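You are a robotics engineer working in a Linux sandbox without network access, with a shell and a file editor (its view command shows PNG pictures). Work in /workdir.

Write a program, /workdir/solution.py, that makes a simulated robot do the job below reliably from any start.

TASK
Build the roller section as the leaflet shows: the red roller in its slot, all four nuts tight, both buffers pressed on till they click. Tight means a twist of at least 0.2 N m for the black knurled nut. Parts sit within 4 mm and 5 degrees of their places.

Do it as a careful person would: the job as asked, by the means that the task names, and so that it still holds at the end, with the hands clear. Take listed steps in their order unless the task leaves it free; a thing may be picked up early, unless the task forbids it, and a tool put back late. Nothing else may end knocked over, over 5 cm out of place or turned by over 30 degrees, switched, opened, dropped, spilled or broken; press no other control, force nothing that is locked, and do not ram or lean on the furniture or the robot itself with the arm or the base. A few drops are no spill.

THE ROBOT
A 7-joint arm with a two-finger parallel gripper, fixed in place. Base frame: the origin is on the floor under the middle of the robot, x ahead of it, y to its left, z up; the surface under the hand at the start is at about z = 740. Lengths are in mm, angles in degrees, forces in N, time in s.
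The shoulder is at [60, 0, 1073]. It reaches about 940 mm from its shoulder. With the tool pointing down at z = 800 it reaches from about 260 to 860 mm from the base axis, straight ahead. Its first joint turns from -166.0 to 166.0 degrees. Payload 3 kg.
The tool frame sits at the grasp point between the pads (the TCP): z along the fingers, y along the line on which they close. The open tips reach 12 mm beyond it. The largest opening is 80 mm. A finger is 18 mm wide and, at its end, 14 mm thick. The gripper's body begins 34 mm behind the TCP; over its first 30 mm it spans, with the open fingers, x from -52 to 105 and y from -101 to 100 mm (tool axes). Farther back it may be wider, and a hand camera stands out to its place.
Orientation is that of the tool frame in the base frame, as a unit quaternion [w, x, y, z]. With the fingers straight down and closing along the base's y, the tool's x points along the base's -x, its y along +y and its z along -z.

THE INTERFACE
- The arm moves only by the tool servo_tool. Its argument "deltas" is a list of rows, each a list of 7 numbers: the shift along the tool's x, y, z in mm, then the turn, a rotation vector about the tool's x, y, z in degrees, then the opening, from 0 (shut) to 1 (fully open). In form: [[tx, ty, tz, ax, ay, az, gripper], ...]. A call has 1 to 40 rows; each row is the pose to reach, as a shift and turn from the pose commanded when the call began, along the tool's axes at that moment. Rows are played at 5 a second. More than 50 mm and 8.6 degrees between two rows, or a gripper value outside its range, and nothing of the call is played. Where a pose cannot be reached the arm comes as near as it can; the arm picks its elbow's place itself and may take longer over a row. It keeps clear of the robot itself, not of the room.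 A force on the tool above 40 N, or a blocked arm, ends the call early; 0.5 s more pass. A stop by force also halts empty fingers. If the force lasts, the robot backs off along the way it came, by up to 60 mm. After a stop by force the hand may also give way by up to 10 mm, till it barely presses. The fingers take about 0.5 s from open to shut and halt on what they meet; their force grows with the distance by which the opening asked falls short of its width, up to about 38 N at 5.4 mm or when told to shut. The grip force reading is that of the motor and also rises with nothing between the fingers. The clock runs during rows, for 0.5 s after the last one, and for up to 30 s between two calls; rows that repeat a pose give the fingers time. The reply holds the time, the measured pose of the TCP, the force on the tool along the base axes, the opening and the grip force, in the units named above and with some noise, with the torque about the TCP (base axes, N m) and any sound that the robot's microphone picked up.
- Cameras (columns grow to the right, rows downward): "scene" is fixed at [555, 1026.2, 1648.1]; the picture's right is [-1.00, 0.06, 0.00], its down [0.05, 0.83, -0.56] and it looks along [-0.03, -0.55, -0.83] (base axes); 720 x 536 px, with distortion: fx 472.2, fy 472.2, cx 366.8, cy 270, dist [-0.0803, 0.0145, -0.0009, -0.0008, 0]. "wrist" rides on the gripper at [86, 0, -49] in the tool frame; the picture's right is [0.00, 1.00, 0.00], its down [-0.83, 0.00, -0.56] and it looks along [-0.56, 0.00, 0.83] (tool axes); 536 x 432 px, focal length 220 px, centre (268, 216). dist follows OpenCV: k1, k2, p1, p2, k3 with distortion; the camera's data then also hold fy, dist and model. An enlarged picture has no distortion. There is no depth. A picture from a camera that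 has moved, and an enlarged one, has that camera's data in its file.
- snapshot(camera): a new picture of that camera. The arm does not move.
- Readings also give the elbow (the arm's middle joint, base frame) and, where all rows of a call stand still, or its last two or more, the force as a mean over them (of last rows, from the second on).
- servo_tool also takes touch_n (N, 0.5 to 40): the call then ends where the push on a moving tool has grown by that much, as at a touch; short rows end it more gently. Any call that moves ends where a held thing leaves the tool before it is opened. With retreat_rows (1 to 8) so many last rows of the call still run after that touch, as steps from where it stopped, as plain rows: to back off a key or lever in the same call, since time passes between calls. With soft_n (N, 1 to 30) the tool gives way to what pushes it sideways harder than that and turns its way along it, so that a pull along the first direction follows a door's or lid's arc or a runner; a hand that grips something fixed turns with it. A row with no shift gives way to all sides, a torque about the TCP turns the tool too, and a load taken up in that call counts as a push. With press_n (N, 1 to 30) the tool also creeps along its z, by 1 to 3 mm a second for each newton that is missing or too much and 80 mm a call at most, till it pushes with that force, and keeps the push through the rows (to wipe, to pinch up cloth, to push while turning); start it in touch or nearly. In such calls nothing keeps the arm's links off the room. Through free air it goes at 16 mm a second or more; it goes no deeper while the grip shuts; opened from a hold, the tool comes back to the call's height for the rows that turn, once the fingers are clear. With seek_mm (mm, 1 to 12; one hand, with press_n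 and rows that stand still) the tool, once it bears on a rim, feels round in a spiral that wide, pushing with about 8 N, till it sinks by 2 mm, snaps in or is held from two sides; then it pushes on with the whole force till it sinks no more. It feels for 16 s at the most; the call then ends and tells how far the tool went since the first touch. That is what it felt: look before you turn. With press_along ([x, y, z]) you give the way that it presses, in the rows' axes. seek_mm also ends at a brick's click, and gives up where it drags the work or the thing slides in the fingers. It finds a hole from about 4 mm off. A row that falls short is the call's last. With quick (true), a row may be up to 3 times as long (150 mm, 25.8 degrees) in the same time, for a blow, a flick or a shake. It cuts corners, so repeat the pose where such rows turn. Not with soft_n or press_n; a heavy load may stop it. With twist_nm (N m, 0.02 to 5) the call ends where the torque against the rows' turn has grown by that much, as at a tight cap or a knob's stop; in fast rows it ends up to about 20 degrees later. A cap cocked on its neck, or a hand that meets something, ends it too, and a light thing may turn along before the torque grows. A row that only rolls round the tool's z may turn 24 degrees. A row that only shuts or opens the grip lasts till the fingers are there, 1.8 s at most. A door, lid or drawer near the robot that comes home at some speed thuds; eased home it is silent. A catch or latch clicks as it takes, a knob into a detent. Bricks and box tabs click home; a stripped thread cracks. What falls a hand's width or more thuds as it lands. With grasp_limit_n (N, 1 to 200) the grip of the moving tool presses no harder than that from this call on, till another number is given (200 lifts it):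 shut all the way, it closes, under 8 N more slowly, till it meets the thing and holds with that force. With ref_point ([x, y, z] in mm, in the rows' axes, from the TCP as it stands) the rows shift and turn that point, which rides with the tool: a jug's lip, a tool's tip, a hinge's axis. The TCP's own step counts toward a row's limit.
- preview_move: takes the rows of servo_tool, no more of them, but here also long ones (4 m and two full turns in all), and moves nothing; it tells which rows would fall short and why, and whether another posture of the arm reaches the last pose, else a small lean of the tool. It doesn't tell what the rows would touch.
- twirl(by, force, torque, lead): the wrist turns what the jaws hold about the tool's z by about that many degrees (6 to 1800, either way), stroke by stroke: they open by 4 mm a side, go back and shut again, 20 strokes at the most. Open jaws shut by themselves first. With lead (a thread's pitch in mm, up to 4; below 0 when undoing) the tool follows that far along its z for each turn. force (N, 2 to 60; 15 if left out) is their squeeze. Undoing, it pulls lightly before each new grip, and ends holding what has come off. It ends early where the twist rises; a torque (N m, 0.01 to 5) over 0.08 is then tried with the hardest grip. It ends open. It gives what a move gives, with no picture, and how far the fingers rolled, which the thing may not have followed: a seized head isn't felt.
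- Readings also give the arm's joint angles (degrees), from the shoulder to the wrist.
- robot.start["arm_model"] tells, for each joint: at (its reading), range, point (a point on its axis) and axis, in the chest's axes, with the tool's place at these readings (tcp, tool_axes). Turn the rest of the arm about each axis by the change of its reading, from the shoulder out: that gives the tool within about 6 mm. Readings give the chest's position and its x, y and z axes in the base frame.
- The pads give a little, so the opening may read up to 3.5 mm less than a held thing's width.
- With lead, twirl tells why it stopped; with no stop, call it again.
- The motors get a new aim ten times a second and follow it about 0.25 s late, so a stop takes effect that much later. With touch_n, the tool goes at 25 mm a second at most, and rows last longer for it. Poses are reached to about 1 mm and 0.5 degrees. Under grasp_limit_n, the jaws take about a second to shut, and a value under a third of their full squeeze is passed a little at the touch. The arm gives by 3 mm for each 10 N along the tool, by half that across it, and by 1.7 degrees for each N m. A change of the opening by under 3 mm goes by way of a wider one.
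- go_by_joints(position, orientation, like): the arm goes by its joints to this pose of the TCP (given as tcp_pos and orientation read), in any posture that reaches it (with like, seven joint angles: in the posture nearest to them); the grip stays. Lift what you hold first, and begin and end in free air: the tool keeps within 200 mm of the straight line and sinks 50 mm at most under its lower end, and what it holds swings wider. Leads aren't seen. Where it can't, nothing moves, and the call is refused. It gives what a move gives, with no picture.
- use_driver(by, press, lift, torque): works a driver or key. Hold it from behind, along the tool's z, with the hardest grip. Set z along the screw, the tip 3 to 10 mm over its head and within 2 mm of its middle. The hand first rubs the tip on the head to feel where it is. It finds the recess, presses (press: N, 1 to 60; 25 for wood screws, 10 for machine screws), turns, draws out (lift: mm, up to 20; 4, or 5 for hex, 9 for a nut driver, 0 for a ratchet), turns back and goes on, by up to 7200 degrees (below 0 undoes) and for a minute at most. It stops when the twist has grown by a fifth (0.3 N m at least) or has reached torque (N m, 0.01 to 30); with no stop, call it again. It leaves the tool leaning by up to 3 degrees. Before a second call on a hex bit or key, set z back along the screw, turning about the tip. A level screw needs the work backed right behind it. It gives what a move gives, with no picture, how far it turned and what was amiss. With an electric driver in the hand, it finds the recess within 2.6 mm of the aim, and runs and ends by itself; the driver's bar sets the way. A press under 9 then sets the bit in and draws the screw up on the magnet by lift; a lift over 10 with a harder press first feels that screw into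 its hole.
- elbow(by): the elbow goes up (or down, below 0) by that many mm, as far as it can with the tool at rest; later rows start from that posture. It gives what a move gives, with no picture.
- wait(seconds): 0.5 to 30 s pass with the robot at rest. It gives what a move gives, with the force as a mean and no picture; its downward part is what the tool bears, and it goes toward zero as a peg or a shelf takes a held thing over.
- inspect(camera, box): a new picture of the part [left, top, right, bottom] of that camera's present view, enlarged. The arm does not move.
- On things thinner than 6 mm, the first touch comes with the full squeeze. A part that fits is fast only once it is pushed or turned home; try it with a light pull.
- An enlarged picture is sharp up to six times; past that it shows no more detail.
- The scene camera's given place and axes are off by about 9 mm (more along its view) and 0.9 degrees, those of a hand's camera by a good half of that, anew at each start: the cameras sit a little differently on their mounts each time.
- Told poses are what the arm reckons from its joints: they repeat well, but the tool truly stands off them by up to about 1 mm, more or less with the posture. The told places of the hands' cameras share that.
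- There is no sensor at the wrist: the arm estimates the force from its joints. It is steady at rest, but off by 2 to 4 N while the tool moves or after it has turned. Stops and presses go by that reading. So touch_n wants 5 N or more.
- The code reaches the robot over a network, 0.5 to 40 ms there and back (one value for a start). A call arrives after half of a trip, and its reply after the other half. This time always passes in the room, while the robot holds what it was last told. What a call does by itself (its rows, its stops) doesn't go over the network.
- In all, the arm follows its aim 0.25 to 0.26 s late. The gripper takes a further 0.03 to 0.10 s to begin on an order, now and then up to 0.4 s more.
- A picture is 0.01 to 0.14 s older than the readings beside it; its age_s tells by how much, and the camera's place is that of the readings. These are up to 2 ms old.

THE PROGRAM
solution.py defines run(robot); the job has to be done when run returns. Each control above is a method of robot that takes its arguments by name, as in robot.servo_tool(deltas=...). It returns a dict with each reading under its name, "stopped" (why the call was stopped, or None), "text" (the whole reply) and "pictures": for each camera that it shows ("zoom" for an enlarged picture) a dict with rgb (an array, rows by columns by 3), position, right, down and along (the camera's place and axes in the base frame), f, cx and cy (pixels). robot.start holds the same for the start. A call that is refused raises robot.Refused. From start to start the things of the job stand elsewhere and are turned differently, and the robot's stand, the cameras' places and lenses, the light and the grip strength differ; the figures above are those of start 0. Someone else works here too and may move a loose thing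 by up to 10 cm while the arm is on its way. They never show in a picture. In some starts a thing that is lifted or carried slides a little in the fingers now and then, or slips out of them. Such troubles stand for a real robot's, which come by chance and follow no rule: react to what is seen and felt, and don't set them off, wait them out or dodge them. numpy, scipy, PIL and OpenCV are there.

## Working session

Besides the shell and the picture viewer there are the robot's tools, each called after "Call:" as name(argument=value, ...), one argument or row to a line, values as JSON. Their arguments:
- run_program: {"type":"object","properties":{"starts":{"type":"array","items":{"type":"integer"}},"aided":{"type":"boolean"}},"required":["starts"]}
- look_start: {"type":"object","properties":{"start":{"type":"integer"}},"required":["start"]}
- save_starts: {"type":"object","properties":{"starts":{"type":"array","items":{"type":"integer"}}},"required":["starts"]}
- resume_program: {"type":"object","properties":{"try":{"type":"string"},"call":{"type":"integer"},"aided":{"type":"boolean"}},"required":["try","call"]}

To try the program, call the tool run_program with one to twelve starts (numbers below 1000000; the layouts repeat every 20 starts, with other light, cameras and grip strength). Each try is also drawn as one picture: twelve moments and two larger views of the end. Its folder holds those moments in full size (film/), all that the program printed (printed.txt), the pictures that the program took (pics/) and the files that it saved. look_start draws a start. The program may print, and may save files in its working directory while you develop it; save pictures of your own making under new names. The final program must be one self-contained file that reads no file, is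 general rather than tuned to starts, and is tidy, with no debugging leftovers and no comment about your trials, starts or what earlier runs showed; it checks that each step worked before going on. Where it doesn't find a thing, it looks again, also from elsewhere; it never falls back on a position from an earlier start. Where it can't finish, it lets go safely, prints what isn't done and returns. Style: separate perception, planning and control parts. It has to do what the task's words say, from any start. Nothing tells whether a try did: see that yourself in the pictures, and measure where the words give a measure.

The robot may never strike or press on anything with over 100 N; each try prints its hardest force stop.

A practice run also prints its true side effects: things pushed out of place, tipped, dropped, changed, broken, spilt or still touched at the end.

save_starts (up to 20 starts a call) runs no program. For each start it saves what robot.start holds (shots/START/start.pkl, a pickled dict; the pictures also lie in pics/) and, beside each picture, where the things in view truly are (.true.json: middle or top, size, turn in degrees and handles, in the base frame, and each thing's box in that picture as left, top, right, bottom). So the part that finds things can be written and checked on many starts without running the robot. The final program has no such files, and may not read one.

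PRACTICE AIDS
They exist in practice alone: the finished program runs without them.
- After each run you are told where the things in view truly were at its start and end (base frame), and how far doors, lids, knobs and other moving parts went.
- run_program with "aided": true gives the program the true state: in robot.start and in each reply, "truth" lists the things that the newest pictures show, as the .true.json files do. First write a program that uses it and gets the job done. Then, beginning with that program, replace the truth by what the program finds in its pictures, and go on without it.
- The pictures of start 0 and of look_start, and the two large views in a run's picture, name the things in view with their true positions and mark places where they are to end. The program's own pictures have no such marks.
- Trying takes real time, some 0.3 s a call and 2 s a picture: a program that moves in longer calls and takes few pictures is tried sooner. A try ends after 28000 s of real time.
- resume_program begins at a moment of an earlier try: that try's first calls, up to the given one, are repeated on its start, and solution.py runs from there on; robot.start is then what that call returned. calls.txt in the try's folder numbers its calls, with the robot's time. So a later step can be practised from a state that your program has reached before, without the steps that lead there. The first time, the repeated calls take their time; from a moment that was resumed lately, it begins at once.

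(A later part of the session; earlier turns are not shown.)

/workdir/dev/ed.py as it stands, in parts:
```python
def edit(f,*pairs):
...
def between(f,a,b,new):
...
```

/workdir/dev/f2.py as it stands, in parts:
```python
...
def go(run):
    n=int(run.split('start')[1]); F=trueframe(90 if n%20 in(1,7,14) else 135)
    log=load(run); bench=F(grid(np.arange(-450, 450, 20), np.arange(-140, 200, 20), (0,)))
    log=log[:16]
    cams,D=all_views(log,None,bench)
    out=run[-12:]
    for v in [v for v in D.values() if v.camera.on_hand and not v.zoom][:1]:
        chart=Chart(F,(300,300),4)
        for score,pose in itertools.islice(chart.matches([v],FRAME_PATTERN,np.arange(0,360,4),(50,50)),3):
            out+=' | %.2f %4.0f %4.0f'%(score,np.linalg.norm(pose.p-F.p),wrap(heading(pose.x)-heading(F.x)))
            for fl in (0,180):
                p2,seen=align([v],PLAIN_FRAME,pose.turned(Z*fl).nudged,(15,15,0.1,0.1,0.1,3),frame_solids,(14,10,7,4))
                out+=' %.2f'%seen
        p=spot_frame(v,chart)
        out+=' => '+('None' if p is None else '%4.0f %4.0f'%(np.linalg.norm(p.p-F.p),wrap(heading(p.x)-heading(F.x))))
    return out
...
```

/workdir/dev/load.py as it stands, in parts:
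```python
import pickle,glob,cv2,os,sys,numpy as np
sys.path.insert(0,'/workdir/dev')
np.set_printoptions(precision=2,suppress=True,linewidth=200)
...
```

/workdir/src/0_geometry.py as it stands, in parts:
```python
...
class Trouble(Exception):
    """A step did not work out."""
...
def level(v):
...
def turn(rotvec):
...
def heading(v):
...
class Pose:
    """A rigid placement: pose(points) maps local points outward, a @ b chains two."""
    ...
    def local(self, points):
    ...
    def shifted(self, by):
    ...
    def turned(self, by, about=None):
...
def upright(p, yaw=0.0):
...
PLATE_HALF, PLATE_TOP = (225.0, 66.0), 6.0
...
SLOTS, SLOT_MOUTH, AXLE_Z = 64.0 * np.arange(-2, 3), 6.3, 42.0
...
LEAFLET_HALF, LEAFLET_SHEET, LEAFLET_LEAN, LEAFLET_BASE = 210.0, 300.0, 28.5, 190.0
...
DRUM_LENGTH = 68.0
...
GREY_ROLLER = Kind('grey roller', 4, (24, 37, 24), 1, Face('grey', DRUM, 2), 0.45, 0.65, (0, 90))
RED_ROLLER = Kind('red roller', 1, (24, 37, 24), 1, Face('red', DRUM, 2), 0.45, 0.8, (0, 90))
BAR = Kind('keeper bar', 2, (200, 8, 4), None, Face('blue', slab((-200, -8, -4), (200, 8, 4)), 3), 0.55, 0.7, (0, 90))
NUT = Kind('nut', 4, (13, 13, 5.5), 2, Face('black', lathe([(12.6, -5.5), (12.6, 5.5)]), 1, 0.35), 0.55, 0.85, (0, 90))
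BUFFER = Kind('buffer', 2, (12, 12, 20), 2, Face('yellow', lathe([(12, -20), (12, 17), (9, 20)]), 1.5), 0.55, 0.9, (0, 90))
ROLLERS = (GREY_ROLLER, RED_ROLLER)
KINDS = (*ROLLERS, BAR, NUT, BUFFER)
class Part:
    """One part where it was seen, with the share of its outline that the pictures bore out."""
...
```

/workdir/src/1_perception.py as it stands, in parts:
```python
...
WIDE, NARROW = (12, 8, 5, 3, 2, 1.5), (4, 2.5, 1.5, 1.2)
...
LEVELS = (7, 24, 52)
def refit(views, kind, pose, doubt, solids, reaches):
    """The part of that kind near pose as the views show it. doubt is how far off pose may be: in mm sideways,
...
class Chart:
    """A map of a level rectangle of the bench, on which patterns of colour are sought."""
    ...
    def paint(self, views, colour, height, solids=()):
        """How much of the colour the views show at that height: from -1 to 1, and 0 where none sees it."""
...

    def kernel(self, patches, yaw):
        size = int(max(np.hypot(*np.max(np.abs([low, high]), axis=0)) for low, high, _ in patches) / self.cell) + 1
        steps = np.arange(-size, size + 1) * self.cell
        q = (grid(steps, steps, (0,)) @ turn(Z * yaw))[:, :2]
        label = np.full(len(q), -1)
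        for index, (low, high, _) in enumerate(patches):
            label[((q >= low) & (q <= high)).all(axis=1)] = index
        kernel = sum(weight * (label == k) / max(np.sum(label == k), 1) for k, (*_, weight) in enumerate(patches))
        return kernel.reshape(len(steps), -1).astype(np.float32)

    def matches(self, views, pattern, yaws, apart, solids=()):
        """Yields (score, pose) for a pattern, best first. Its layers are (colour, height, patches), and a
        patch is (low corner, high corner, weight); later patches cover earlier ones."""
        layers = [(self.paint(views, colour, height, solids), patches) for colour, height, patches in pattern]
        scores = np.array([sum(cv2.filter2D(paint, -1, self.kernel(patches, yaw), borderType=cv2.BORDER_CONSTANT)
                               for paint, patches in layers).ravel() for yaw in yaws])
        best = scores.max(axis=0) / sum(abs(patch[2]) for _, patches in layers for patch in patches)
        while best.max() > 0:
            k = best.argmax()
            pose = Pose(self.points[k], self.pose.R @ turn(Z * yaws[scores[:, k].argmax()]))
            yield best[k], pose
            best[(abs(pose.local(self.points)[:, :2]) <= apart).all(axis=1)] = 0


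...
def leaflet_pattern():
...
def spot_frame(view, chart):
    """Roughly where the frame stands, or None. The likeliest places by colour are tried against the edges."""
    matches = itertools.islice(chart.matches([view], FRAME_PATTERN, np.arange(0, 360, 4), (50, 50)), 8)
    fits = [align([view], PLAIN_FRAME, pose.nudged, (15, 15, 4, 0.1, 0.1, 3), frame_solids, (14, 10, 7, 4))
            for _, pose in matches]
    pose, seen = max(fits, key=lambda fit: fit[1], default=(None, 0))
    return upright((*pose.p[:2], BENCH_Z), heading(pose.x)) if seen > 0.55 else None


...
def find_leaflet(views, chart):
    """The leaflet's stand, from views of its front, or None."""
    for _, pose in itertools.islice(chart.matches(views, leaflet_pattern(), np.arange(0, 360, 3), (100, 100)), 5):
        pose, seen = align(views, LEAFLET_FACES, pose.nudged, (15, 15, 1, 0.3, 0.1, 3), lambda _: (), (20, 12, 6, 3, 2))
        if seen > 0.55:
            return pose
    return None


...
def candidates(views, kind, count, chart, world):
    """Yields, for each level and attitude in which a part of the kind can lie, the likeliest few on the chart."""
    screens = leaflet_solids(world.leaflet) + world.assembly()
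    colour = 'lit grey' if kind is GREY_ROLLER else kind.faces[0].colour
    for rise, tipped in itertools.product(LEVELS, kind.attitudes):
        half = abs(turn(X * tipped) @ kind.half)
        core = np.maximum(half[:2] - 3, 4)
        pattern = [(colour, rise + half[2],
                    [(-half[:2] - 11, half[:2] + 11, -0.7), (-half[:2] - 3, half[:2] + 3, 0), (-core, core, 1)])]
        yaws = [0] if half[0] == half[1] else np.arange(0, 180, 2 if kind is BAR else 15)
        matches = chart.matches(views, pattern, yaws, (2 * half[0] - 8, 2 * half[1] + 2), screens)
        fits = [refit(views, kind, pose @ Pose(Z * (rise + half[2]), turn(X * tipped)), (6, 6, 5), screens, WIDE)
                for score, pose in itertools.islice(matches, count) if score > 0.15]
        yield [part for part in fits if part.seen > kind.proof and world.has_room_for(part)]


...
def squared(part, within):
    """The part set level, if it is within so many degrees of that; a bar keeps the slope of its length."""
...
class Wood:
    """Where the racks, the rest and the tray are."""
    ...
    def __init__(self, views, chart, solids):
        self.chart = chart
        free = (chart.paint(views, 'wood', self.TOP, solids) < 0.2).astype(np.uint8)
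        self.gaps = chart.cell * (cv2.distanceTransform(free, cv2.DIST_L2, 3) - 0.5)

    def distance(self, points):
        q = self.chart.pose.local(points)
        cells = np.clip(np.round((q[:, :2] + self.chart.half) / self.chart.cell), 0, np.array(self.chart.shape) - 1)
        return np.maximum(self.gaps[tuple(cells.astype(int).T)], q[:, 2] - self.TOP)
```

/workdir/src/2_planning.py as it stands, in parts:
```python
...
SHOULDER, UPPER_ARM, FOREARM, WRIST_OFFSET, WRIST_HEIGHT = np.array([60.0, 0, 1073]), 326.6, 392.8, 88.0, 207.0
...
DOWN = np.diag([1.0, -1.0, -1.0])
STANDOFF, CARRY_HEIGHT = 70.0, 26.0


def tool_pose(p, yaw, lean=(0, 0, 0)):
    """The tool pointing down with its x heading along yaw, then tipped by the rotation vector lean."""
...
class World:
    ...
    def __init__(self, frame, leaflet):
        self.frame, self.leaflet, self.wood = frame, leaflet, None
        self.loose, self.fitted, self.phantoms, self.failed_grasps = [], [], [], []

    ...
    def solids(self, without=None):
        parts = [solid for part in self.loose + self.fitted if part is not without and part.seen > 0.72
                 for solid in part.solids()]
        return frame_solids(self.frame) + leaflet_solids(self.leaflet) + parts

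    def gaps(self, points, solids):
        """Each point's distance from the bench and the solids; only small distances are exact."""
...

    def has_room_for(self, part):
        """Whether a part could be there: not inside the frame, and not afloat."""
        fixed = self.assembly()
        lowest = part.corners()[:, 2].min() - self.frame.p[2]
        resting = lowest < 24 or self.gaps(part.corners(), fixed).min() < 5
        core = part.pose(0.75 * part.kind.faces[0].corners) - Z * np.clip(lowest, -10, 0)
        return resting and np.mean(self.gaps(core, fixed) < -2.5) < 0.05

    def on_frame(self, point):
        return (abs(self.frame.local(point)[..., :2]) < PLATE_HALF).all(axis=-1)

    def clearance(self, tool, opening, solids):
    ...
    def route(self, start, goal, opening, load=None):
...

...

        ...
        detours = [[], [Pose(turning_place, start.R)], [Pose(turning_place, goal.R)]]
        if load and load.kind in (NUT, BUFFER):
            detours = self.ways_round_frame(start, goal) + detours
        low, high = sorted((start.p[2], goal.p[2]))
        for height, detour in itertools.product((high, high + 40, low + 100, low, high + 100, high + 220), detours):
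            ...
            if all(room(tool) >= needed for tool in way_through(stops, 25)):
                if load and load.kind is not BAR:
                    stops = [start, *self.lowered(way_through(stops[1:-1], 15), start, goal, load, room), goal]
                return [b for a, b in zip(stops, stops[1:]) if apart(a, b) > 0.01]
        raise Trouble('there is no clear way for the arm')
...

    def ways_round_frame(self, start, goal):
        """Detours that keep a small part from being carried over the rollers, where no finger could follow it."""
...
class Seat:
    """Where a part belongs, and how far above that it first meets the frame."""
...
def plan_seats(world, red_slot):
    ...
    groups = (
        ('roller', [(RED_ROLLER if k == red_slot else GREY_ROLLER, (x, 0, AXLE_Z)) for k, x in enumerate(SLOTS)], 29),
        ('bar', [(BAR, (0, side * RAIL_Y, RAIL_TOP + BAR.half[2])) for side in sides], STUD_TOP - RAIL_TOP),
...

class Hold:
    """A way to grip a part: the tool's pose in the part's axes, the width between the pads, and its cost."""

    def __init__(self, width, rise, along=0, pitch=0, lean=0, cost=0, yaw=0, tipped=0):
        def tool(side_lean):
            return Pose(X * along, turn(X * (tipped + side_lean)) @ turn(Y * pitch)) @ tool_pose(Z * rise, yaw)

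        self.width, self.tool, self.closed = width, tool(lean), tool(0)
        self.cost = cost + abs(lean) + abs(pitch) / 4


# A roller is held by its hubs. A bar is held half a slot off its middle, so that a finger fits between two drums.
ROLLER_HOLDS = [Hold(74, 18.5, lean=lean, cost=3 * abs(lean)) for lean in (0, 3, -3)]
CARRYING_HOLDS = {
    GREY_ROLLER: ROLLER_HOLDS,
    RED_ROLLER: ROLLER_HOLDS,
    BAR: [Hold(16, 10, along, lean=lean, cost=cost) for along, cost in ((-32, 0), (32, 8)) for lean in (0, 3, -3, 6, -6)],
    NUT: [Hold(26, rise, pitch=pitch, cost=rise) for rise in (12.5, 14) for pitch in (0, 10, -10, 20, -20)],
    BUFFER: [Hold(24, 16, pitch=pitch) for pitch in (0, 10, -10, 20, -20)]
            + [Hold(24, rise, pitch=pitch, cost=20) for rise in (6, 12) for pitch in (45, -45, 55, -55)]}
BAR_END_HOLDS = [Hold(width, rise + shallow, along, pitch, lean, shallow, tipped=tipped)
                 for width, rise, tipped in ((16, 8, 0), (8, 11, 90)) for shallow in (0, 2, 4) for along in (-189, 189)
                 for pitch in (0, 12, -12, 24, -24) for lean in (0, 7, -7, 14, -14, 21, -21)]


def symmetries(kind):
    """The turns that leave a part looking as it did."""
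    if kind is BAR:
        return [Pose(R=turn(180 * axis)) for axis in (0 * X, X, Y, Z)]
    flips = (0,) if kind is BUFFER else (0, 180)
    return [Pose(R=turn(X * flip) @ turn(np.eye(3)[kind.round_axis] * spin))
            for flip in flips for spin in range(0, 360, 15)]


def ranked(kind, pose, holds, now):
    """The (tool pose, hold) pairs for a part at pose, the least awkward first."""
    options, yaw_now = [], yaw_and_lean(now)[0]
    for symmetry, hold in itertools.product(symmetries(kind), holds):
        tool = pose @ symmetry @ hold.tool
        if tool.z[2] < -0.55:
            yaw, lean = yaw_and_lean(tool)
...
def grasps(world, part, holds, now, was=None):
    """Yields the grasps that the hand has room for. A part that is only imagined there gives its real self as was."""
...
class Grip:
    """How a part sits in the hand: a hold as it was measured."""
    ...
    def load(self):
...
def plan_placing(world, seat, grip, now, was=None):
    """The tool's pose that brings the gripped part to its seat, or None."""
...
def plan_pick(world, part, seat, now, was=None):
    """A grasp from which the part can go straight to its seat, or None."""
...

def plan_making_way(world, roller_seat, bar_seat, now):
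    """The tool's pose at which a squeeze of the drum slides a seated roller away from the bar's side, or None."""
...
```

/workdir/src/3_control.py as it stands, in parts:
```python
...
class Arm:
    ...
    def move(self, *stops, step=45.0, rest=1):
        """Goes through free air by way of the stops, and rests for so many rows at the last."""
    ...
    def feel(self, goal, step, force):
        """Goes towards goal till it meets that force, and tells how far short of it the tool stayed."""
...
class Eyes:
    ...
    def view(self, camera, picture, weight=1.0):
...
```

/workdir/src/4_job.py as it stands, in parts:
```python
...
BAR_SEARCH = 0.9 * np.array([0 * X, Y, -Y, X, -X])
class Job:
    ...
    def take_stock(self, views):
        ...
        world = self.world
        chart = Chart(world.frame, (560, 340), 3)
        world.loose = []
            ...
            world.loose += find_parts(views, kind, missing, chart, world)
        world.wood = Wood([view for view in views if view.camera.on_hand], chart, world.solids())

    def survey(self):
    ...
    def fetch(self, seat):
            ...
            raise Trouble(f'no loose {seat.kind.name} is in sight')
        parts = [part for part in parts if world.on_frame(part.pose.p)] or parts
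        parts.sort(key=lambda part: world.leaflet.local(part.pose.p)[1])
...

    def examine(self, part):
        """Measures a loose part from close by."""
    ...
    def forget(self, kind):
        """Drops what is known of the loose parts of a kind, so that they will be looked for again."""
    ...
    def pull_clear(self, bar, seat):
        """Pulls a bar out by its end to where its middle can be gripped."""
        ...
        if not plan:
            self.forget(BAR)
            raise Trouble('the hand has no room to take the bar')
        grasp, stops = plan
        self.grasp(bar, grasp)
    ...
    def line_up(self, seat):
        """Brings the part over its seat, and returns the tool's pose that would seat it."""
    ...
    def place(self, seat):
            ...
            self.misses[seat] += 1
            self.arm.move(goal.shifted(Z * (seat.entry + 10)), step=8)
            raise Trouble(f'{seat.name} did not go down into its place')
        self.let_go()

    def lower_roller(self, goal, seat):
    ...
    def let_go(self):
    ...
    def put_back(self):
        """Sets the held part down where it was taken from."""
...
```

View /tmp/a.png

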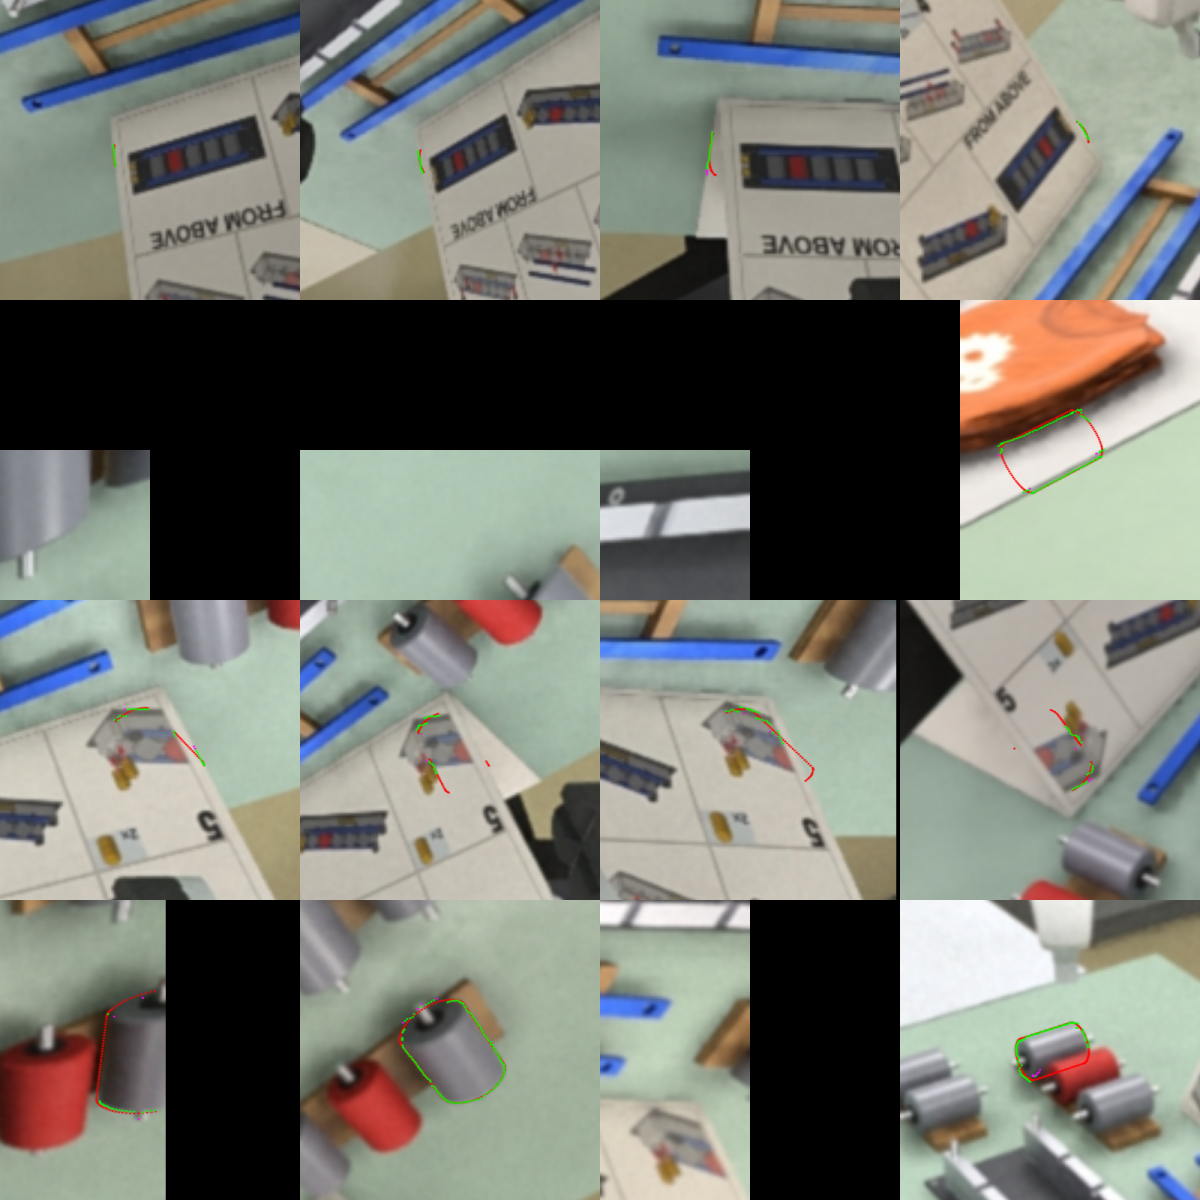

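```bash
cd /workdir; cat > /tmp/e.py <<'E'
import sys; sys.path.insert(0,'/workdir/dev')
from ed import *
edit('src/1_perception.py',
("""    colour = 'lit grey' if kind is GREY_ROLLER else kind.faces[0].colour
    for rise, tipped in itertools.product(LEVELS, kind.attitudes):
""","""    colours = ('grey', 'lit grey') if kind is GREY_ROLLER else (kind.faces[0].colour,)
    for tipped, rise, colour in itertools.product(kind.attitudes, LEVELS, colours):
"""),
("""        fits = [refit(views, kind, pose @ Pose(Z * (rise + half[2]), turn(X * tipped)), (6, 6, 5), screens, WIDE)
                for score, pose in itertools.islice(matches, count) if score > 0.15]
""","""        guesses = (pose @ Pose(Z * (rise + half[2]), turn(X * tipped)) for score, pose in matches if score > 0.15)
        fits = [refit(views, kind, guess, (6, 6, 5), screens, WIDE)
                for guess in itertools.islice((guess for guess in guesses if world.in_range(guess.p)), count)]
"""),
("""        guesses = (pose @""","""        guesses = (pose @"""),
("""    def matches(self, views, pattern, yaws, apart, solids=()):
        \"\"\"Yields (score, pose) for a pattern, best first. Its layers are (colour, height, patches), and a
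        patch is (low corner, high corner, weight); later patches cover earlier ones.\"\"\"""",
"""    def matches(self, views, pattern, yaws, spacing, solids=()):
        \"\"\"Yields the poses that suit a pattern, best first. Its layers are (colour, height, patches), and a
        patch is (low corner, high corner, weight); later patches cover earlier ones.\"\"\""""),
("while best.max() > 0:","while best.max() > 0.15:"),
("            yield best[k], pose\n","            yield pose\n"),
("<= apart).all(axis=1)] = 0","<= spacing).all(axis=1)] = 0"),
("for _, pose in matches]","for pose in matches]"),
("    for _, pose in itertools.islice(chart.matches(views, leaflet_pattern()","    for pose in itertools.islice(chart.matches(views, leaflet_pattern()"),
("""        guesses = (pose @ Pose(Z * (rise + half[2]), turn(X * tipped)) for score, pose in matches if score > 0.15)
        fits = [refit(views, kind, guess, (6, 6, 5), screens, WIDE)
                for guess in itertools.islice((guess for guess in guesses if world.in_range(guess.p)), count)]
""","""        fits = [refit(views, kind, pose @ Pose(Z * (rise + half[2]), turn(X * tipped)), (6, 6, 5), screens, WIDE)
                for pose in itertools.islice((pose for pose in matches if world.in_range(pose.p)), count)]
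"""))
edit('src/1_perception.py',
("""        q = self.chart.pose.local(points)
        cells = np.clip(np.round((q[:, :2] + self.chart.half) / self.chart.cell), 0, np.array(self.chart.shape) - 1)
        return np.maximum(self.gaps[tuple(cells.astype(int).T)], q[:, 2] - self.TOP)""",
"""        q = self.chart.pose.local(points)
        cells = np.clip(np.round((q[:, :2] + self.chart.half) / self.chart.cell), 0, np.array(self.chart.shape) - 1)
        return np.maximum(self.gaps[tuple(cells.astype(int).T)], q[:, 2] - self.TOP)


def open_spots(views, chart, solids):
    \"\"\"A few roomy places on the bare bench that are easy to reach.\"\"\"
    room = chart.gaps(chart.paint(views, 'bench', 0, solids) < 0.1).ravel()
    room[abs(np.linalg.norm(level(chart.points - SHOULDER), axis=1) - 570) > 150] = 0
    spots = []
    while room.max() > 50 and len(spots) < 4:
        spots.append(chart.points[room.argmax()])
        room[np.linalg.norm(chart.points - spots[-1], axis=1) < 100] = 0
    return spots"""),
("""        self.chart = chart
        free = (chart.paint(views, 'wood', self.TOP, solids) < 0.2).astype(np.uint8)
        self.gaps = chart.cell * (cv2.distanceTransform(free, cv2.DIST_L2, 3) - 0.5)
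""","""        self.chart, self.gaps = chart, chart.gaps(chart.paint(views, 'wood', self.TOP, solids) >= 0.2)
"""),
("""    def kernel(self, patches, yaw):""","""    def gaps(self, taken):
        \"\"\"Each cell's distance from the nearest one that is taken.\"\"\"
        return self.cell * (cv2.distanceTransform((~taken).astype(np.uint8), cv2.DIST_L2, 3) - 0.5)

    def kernel(self, patches, yaw):"""))

edit('src/2_planning.py',
("""    def has_room_for(self, part):""","""    def in_range(self, point):
        \"\"\"Whether the hand might get at something there: not too far off, and not behind the leaflet.\"\"\"
        x, y, _ = self.leaflet.local(point)
        return np.linalg.norm(level(point - SHOULDER)) < 940 and (abs(x) > LEAFLET_HALF + 10 or y < 5)

    def has_room_for(self, part):"""),
("self.frame, self.leaflet, self.wood = frame, leaflet, None","self.frame, self.leaflet, self.wood, self.spots = frame, leaflet, None, []"),
("""    def on_frame(self, point):
        return (abs(self.frame.local(point)[..., :2]) < PLATE_HALF).all(axis=-1)
""","""    def by_frame(self, part):
        return (abs(self.frame.local(part.pose.p)[:2]) < np.add(PLATE_HALF, 30)).all()

    def accounted_for(self, load):
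        \"\"\"Whether the whereabouts of all the parts are known.\"\"\"
        known = [part for part in self.loose + self.fitted if part.seen > KNOWN]
        return all(sum(part.kind is kind for part in [*known, load]) >= kind.count for kind in KINDS)
"""),
("part.seen > 0.72","part.seen > KNOWN"),
("STANDOFF, CARRY_HEIGHT = 70.0, 26.0\n","STANDOFF, CARRY_HEIGHT = 70.0, 26.0\n# A part counts as an obstacle once this share of its outline has been seen.\nKNOWN = 0.6\n"),
("""        if load and load.kind in (NUT, BUFFER):
            detours = self.ways_round_frame(start, goal) + detours
""","""        if load and load.kind is not BAR:
            detours = (self.ways_down_frame if load.kind in ROLLERS else self.ways_round_frame)(start, goal) + detours
"""),
("if load and load.kind is not BAR:\n                    stops","if load and load.kind is not BAR and self.accounted_for(load):\n                    stops"),
("""    def ways_round_frame(self""","""    def ways_down_frame(self, start, goal):
        \"\"\"A detour that brings a roller in from the frame's end, where one that slips just drops onto the rails.\"\"\"
        (x, y, _), there = self.frame.local([start.p, goal.p])
        return [[Pose(self.frame((-265, 0, 0)), goal.R)]] if x < 0 and abs(y) > 20 > abs(there[1]) else []

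    def ways_round_frame(self"""),
("""AXLE_Z)) for k, x in enumerate(SLOTS)], 29),""","""AXLE_Z)) for k, x in enumerate(SLOTS)][::-1], 29),"""),
("""    \"\"\"The leaflet's steps in order; the bar farther from the leaflet goes on first.\"\"\"""",
 """    \"\"\"The leaflet's steps in order. The rollers go in from the buffers' end, and the bar farther from the
    leaflet goes on first.\"\"\""""))
between('src/2_planning.py','class Hold:','def symmetries(','''class Hold:
    """A way to grip a part: the tool's pose in the part's axes, the width between the pads, and its cost.

    The plain hold comes down the part's z with the pads closing along its y. It may be moved along x, and turned
    as a whole. pitch tips it about the line of closing, and lean sideways, which the closing pads then undo."""

    def __init__(self, width, rise, along=0, pitch=0, lean=0, cost=0, turned=(0, 0, 0)):
        def tool(side_lean):
            return Pose(X * along, turn(turned) @ turn(X * side_lean) @ turn(Y * pitch)) @ tool_pose(Z * rise, 0)

        self.width, self.tool, self.closed = width, tool(lean), tool(0)
        self.cost = cost + abs(lean) + abs(pitch) / 4


def both_ways(*angles):
    return list(dict.fromkeys(sign * angle for angle in angles for sign in (1, -1)))


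# A roller is held by its hubs. A bar is held half a slot off its middle, so that a finger fits between two drums.
# A nut or buffer that lies on its side is held aslant, so that the hand can turn it upright.
HUB_HOLDS = [Hold(74, 18.5, lean=lean, cost=3 * abs(lean)) for lean in both_ways(0, 3)]
CARRYING_HOLDS = {
    GREY_ROLLER: HUB_HOLDS,
    RED_ROLLER: HUB_HOLDS,
    BAR: [Hold(16, 10, along, lean=lean, cost=cost)
          for along, cost in ((-32, 0), (32, 8)) for lean in both_ways(0, 3, 6)],
    NUT: [Hold(26, rise, pitch=pitch, cost=rise) for rise in (12.5, 14) for pitch in both_ways(0, 10, 20)]
         + [Hold(26, 7, pitch=pitch, cost=30) for pitch in both_ways(45, 52)],
    BUFFER: [Hold(24, 16, pitch=pitch) for pitch in both_ways(0, 10, 20)]
            + [Hold(24, 10, pitch=pitch, cost=20) for pitch in both_ways(45, 52, 59)]}

# These holds only serve to bring a part out into the open.
DRUM_HOLDS = ([Hold(48, 7, turned=Z * 90, pitch=pitch) for pitch in both_ways(0, 15, 30)]
              + [Hold(48, 20, turned=Z * 90, pitch=pitch) for pitch in both_ways(45, 60)]
              + [Hold(DRUM_LENGTH, 25)])
FREEING_HOLDS = {
    GREY_ROLLER: DRUM_HOLDS,
    RED_ROLLER: DRUM_HOLDS,
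    BAR: [Hold(width, rise + shallow, along, pitch, lean, shallow, X * tipped)
          for width, rise, tipped in ((16, 8, 0), (8, 11, 90)) for shallow in (0, 2, 4) for along in both_ways(189)
          for pitch in both_ways(0, 12, 24) for lean in both_ways(0, 7, 14, 21)],
    NUT: [Hold(26, 15.5, pitch=pitch) for pitch in both_ways(0, 15, 30)]
         + [Hold(26, rise, pitch=pitch) for rise in (5, 11) for pitch in both_ways(90, 70)]
         + [Hold(11, rise, turned=X * 90) for rise in (5, 12)],
    BUFFER: [Hold(24, rise, pitch=pitch) for rise in (5, 10) for pitch in both_ways(90, 70, 110, 50, 130)]
            + [Hold(40, rise, turned=X * 90) for rise in (5, 12)] + [Hold(24, 25)]}


''')
edit('src/2_planning.py',("BAR_END_HOLDS","FREEING_HOLDS[BAR]"),
("""def plan_making_way(""","""def plan_freeing(world, part, seat, now):
    \"\"\"For a part that cannot go straight to its seat: a grasp, and a resting place in the open from which it can.\"\"\"
    kind = part.kind
    tipped = 90 if kind not in ROLLERS and abs(part.pose.z[2]) < 0.7 else 0
    height = abs(turn(X * tipped) @ kind.half)[2]
    options = list(itertools.islice(grasps(world, part, FREEING_HOLDS[kind] + CARRYING_HOLDS[kind], now), 12))
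    for spot, yaw in itertools.product(world.spots, range(0, 360, 30)) if options else ():
        pose = upright(spot + Z * height, heading(spot - SHOULDER) - 90 + yaw) @ Pose(R=turn(X * tipped))
        if all(plan_pick(world, Part(kind, pose.turned(Z * off)), seat, now, part) for off in both_ways(12)):
            rest = Seat('the open bench', kind, pose, 10)
            for grasp in options:
                if plan_placing(world, rest, Grip(kind, grasp.hold.closed, grasp.hold.width), now, part):
                    return grasp, rest
    return None


def plan_making_way("""))

between('src/4_job.py','''        parts = [part for part in parts if world.on_frame''','''    def examine(''','''        parts = [part for part in parts if world.by_frame(part)] or parts
        parts.sort(key=lambda part: (part.seen < KNOWN, world.leaflet.local(part.pose.p)[1]))
        part = next((part for part in parts if plan_pick(world, squared(part, 25), seat, arm.pose)), parts[0])
        self.examine(part)
        grasp = plan_pick(world, part, seat, arm.pose)
        if grasp:
            self.take(part, grasp)
        elif part.kind is BAR:
            self.pull_clear(part, seat)
        else:
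            self.lay_in_the_open(part, seat)

    def take(self, part, grasp):
        arm = self.arm
        self.grasp(part, grasp)
        self.world.loose.remove(part)
        self.grip, self.picked_at = Grip(part.kind, grasp.hold.closed, grasp.hold.width), arm.pose
        arm.move(arm.pose.shifted(Z * 25), step=10)
        if part.kind is BAR:
            arm.move(arm.pose.shifted(Z * 45), step=20)

    def lay_in_the_open(self, part, seat):
        """Moves a part that lies awkwardly to where the hand can take it properly."""
        plan = plan_freeing(self.world, part, seat, self.arm.pose)
        if not plan:
            self.give_up_on(part)
        grasp, rest = plan
        self.take(part, grasp)
        self.arm.feel(self.line_up(rest).shifted(-Z * 2), 2, 7)
        self.let_go()
        self.world.loose.append(Part(part.kind, rest.pose, 1.0))

    def give_up_on(self, part):
        self.forget(part.kind)
        raise Trouble(f'the hand has no room to take the {part.kind.name}')

''')
edit('src/4_job.py',
("""            self.forget(BAR)
            raise Trouble('the hand has no room to take the bar')
""","""            self.give_up_on(bar)
"""),
("Chart(world.frame, (560, 340), 3)","Chart(world.frame, (620, 400), 3)"),
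("""        world.wood = Wood([view for view in views if view.camera.on_hand], chart, world.solids())
""","""        from_above = [view for view in views if view.camera.on_hand]
        world.wood, world.spots = Wood(from_above, chart, world.solids()), open_spots(from_above, chart, world.solids())
"""),
("""            self.arm.move(goal.shifted(Z * (seat.entry + 10)), step=8)
""","""            self.arm.move(goal.shifted(Z * (seat.entry + 10)), step=8)
            if self.misses[seat] % (len(BAR_SEARCH) if seat.kind is BAR else 2) == 0:
                self.put_back()
"""))
E
python3 /tmp/e.py; cd dev; sed -i 's/for score,pose in itertools/for pose in itertools/' f1.py f2.py; OMP_NUM_THREADS=1 python3 fp.py | head -10;  OMP_NUM_THREADS=1 python3 fp0.py | cut -d'|' -f1,2
```

```text
032_start21 0 1.4s [ 554. -292.  771.] 90 up[-0.  0.  1.] 0.77 | [ 555. -429.  770.] 92 up[-0.  -0.1  1. ] 0.71 | [ 717. -281.  771.] 89 up[-0.  0.  1.] 0.69
032_start21 1 16.9s [ 555. -293.  769.] 89 up[-0.  0.  1.] 0.76 | [ 701. -263.  790.] 90 up[-0.  0.  1.] 0.74 | [ 555. -428.  770.] 91 up[-0. -0.  1.] 0.65
032_start22 0 1.4s [599. 187. 770.] 134 up[0. 0. 1.] 0.82 | [587. 397. 771.] -128 up[-0. -0.  1.] 0.77 | [695.  90. 770.] 133 up[-0.  0.  1.] 0.75
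032_start22 1 1.5s [599. 187. 770.] 135 up[ 0. -0.  1.] 0.78 | [695.  90. 770.] 136 up[0. 0. 1.] 0.68 | [582. 391. 774.] -131 up[0.  0.1 1. ] 0.67
032_start24 0 1.7s [565. 284. 764.] 133 up[ 0. -0.  1.] 0.75
032_start24 1 1.8s [566. 284. 764.] -48 up[0. 0. 1.] 0.74
032_start25 0 3.0s [524.  33. 769.] -178 up[0. 0. 1.] 0.72 | [696.  89. 769.] 133 up[-0.  0.  1.] 0.69
032_start25 1 1.5s [827. 172. 770.] 135 up[-0. -0.  1.] 0.85 | [599. 187. 770.] 135 up[-0.  0.  1.] 0.72
032_start27 0 4.8s [ 705. -280.  791.] 91 up[-0. -0.  1.] 0.92 | [ 616. -279.  765.] 167 up[ 0. -0.  1.] 0.87
032_start27 1 4.5s [ 705. -280.  791.] 91 up[-0. -0.  1.] 0.88 | [ 618. -277.  769.] 164 up[ 0.  -0.1  1. ] 0.80
020_start21 | 0.87 0.83 0.77 0.67 
/workdir/runs/020_start24
020_start26 | 0.89 0.87 0.79 0.79(d8 [-343.  151.   31.]) 
020_start28 | 0.81 0.81 0.79 0.75 
020_start30 | 0.84 0.80 0.80 0.71 
020_start31 | 0.90 0.83 0.81 0.78 
020_start32 | 0.87 0.84 0.82 0.73 
020_start34 | 0.85 0.82 0.79 0.73(d136 [-342.  149.   33.]) 
020_start37 | 0.80 0.79 0.78 0.73 
020_start42 | 0.87 0.86 0.80 0.79 
020_start47 | 0.89 0.82 0.81 0.70 
027_start44 | 0.88 0.84 0.77 0.70 
027_start49 | 0.80 0.79 0.77 0.72 
027_start53 | 0.81 0.81 0.80 0.79 
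027_start55 | 0.82 0.79 0.74 0.72 
027_start56 | 0.81 0.81 0.79 0.78 
027_start58 | 0.82 0.81 0.79 0.70(d136 [-342.  150.   30.]) 
027_start59 | 0.85 0.84 0.78 0.71(d136 [-343.  150.   30.]) 
027_start60 | 0.88 0.85 0.73 0.73 
027_start62 | 0.88 0.79 0.77 0.76 
/workdir/runs/027_start63
027_start65 | 0.87 0.81 0.81 0.77 
027_start67 | 0.86 0.85 0.82 0.77 
```

```bash
cd /workdir && ls && wc -l src/*.py && cat build.sh dev/mk.sh dev/mkdrop.sh dev/drop.py && ls runs | tail -20
```

```text
backup
build.sh
dev
pics
runs
shots
solution.py
src
start0
  282 src/0_geometry.py
  429 src/1_perception.py
  441 src/2_planning.py
  136 src/3_control.py
  492 src/4_job.py
 1780 total
#!/bin/sh
# ./build.sh [extra dev files...]
cd /workdir && cat src/[0-9]*.py "$@" > solution.py && python3 -c "import ast;ast.parse(open('solution.py').read())" && wc -l solution.py
#!/bin/bash
# usage: dev/mk.sh [run call] [stop_after_n_seats]
cd /workdir; ./build.sh dev/rec.py
if [ -n "$1" ] && [ "$1" != "-" ]; then echo "RESUME = ('$1', $2)" >> solution.py; fi
if [ -n "$3" ]; then cat >> solution.py <<F
_inst0 = Job.install
def _inst(self, seat):
    if len(self.world.fitted) >= $3: _save(self); raise SystemError('dev stop')
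    return _inst0(self, seat)
Job.install = _inst
F
fi
python3 -c "import ast;ast.parse(open('/workdir/solution.py').read())"
#!/bin/bash
# dev/mkdrop.sh "{'buffer':2}" "('buffer',)"
cd /workdir; dev/mk.sh; cat dev/drop.py >> solution.py; echo "DROPS, ONLY = $1, $2" >> solution.py


# ---- dev drop harness ----
import random as _rnd
_rnd.seed(None)
_drop = {'left': None, 'done': collections.Counter()}
_play0, _grasp0, _fetch1, _letgo0 = Arm.play, Job.grasp, Job.fetch, Job.let_go
def _fetch2(self, seat):
    _drop['seat'] = seat; _drop['left'] = None
    _fetch1(self, seat)
    if self.grip and _drop['done'][seat.name] < DROPS.get(seat.name.split()[0], 0):
        goal = plan_placing(self.world, seat, self.grip, self.arm.pose)
        n = len(self.world.route(self.arm.pose, goal.shifted(Z * (seat.entry + 19)), self.arm.width, self.grip.load()))
        _drop['left'] = _rnd.randint(0, 12 if seat.kind is BAR else n + 1)
def _play(self, poses, **guards):
    k = _drop['left']
    if k is None or 'touch_n' in guards and k > 0 and len(poses) <= k: 
        if k is not None: _drop['left'] = 0
        return _play0(self, poses, **guards)
    if k >= len(poses):
        _drop['left'] -= len(poses); return _play0(self, poses, **guards)
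    _drop['left'] = None; _drop['done'][_drop['seat'].name] += 1
    if k > 36: _play0(self, poses[:k - 5]); poses, k = poses[k - 5:], 5
    poses = (poses + poses[-1:] * 3)[:k + 2]
    rows = [[float(v) for v in (*self.aim.local(p.p), *rotvec(self.aim.R.T @ p.R), 0 if i < k else min((self.width + 12) / 80, 1))] for i, p in enumerate(poses)]
    self.note(self.robot.servo_tool(deltas=rows))
    print('DROP', _drop['seat'].name, 'at', poses[k].p.round())
    _play0(self, [self.aim] * 3)
    self.stopped = 'harness'
    return False
def _letgo(self):
    _drop['left'] = None; return _letgo0(self)
Arm.play, Job.fetch, Job.let_go = _play, _fetch2, _letgo
_seats0 = plan_seats
def plan_seats(world, slot):
    return [s for s in _seats0(world, slot) if s.name.split()[0] in ONLY]
_exam0 = Job.examine
def _exam(self, part):
    _exam0(self, part)
    if _drop['done'][_drop['seat'].name]: print('  found', part.kind.name, 'frame', self.world.frame.local(part.pose.p).round(), 'axes up', (part.pose.R.T @ Z).round(2), 'seen %.2f' % part.seen)
Job.examine = _exam
def _skip(self, seat):
    if seat.kind is NUT: self.world.fitted.append(seat.part); seat.part.pose = seat.pose
    else: _check0(self, seat)
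_check0 = Job.check
Job.tighten, Job.check = (lambda self, seat: None), _skip
ATTEMPTS = 6
027_start62
027_start63
027_start65
027_start67
031_start21
031_start22
031_start23
031_start24
031_start25
031_start26
031_start27
031_start28
032_start21
032_start22
032_start23
032_start24
032_start25
032_start26
032_start27
032_start28
```

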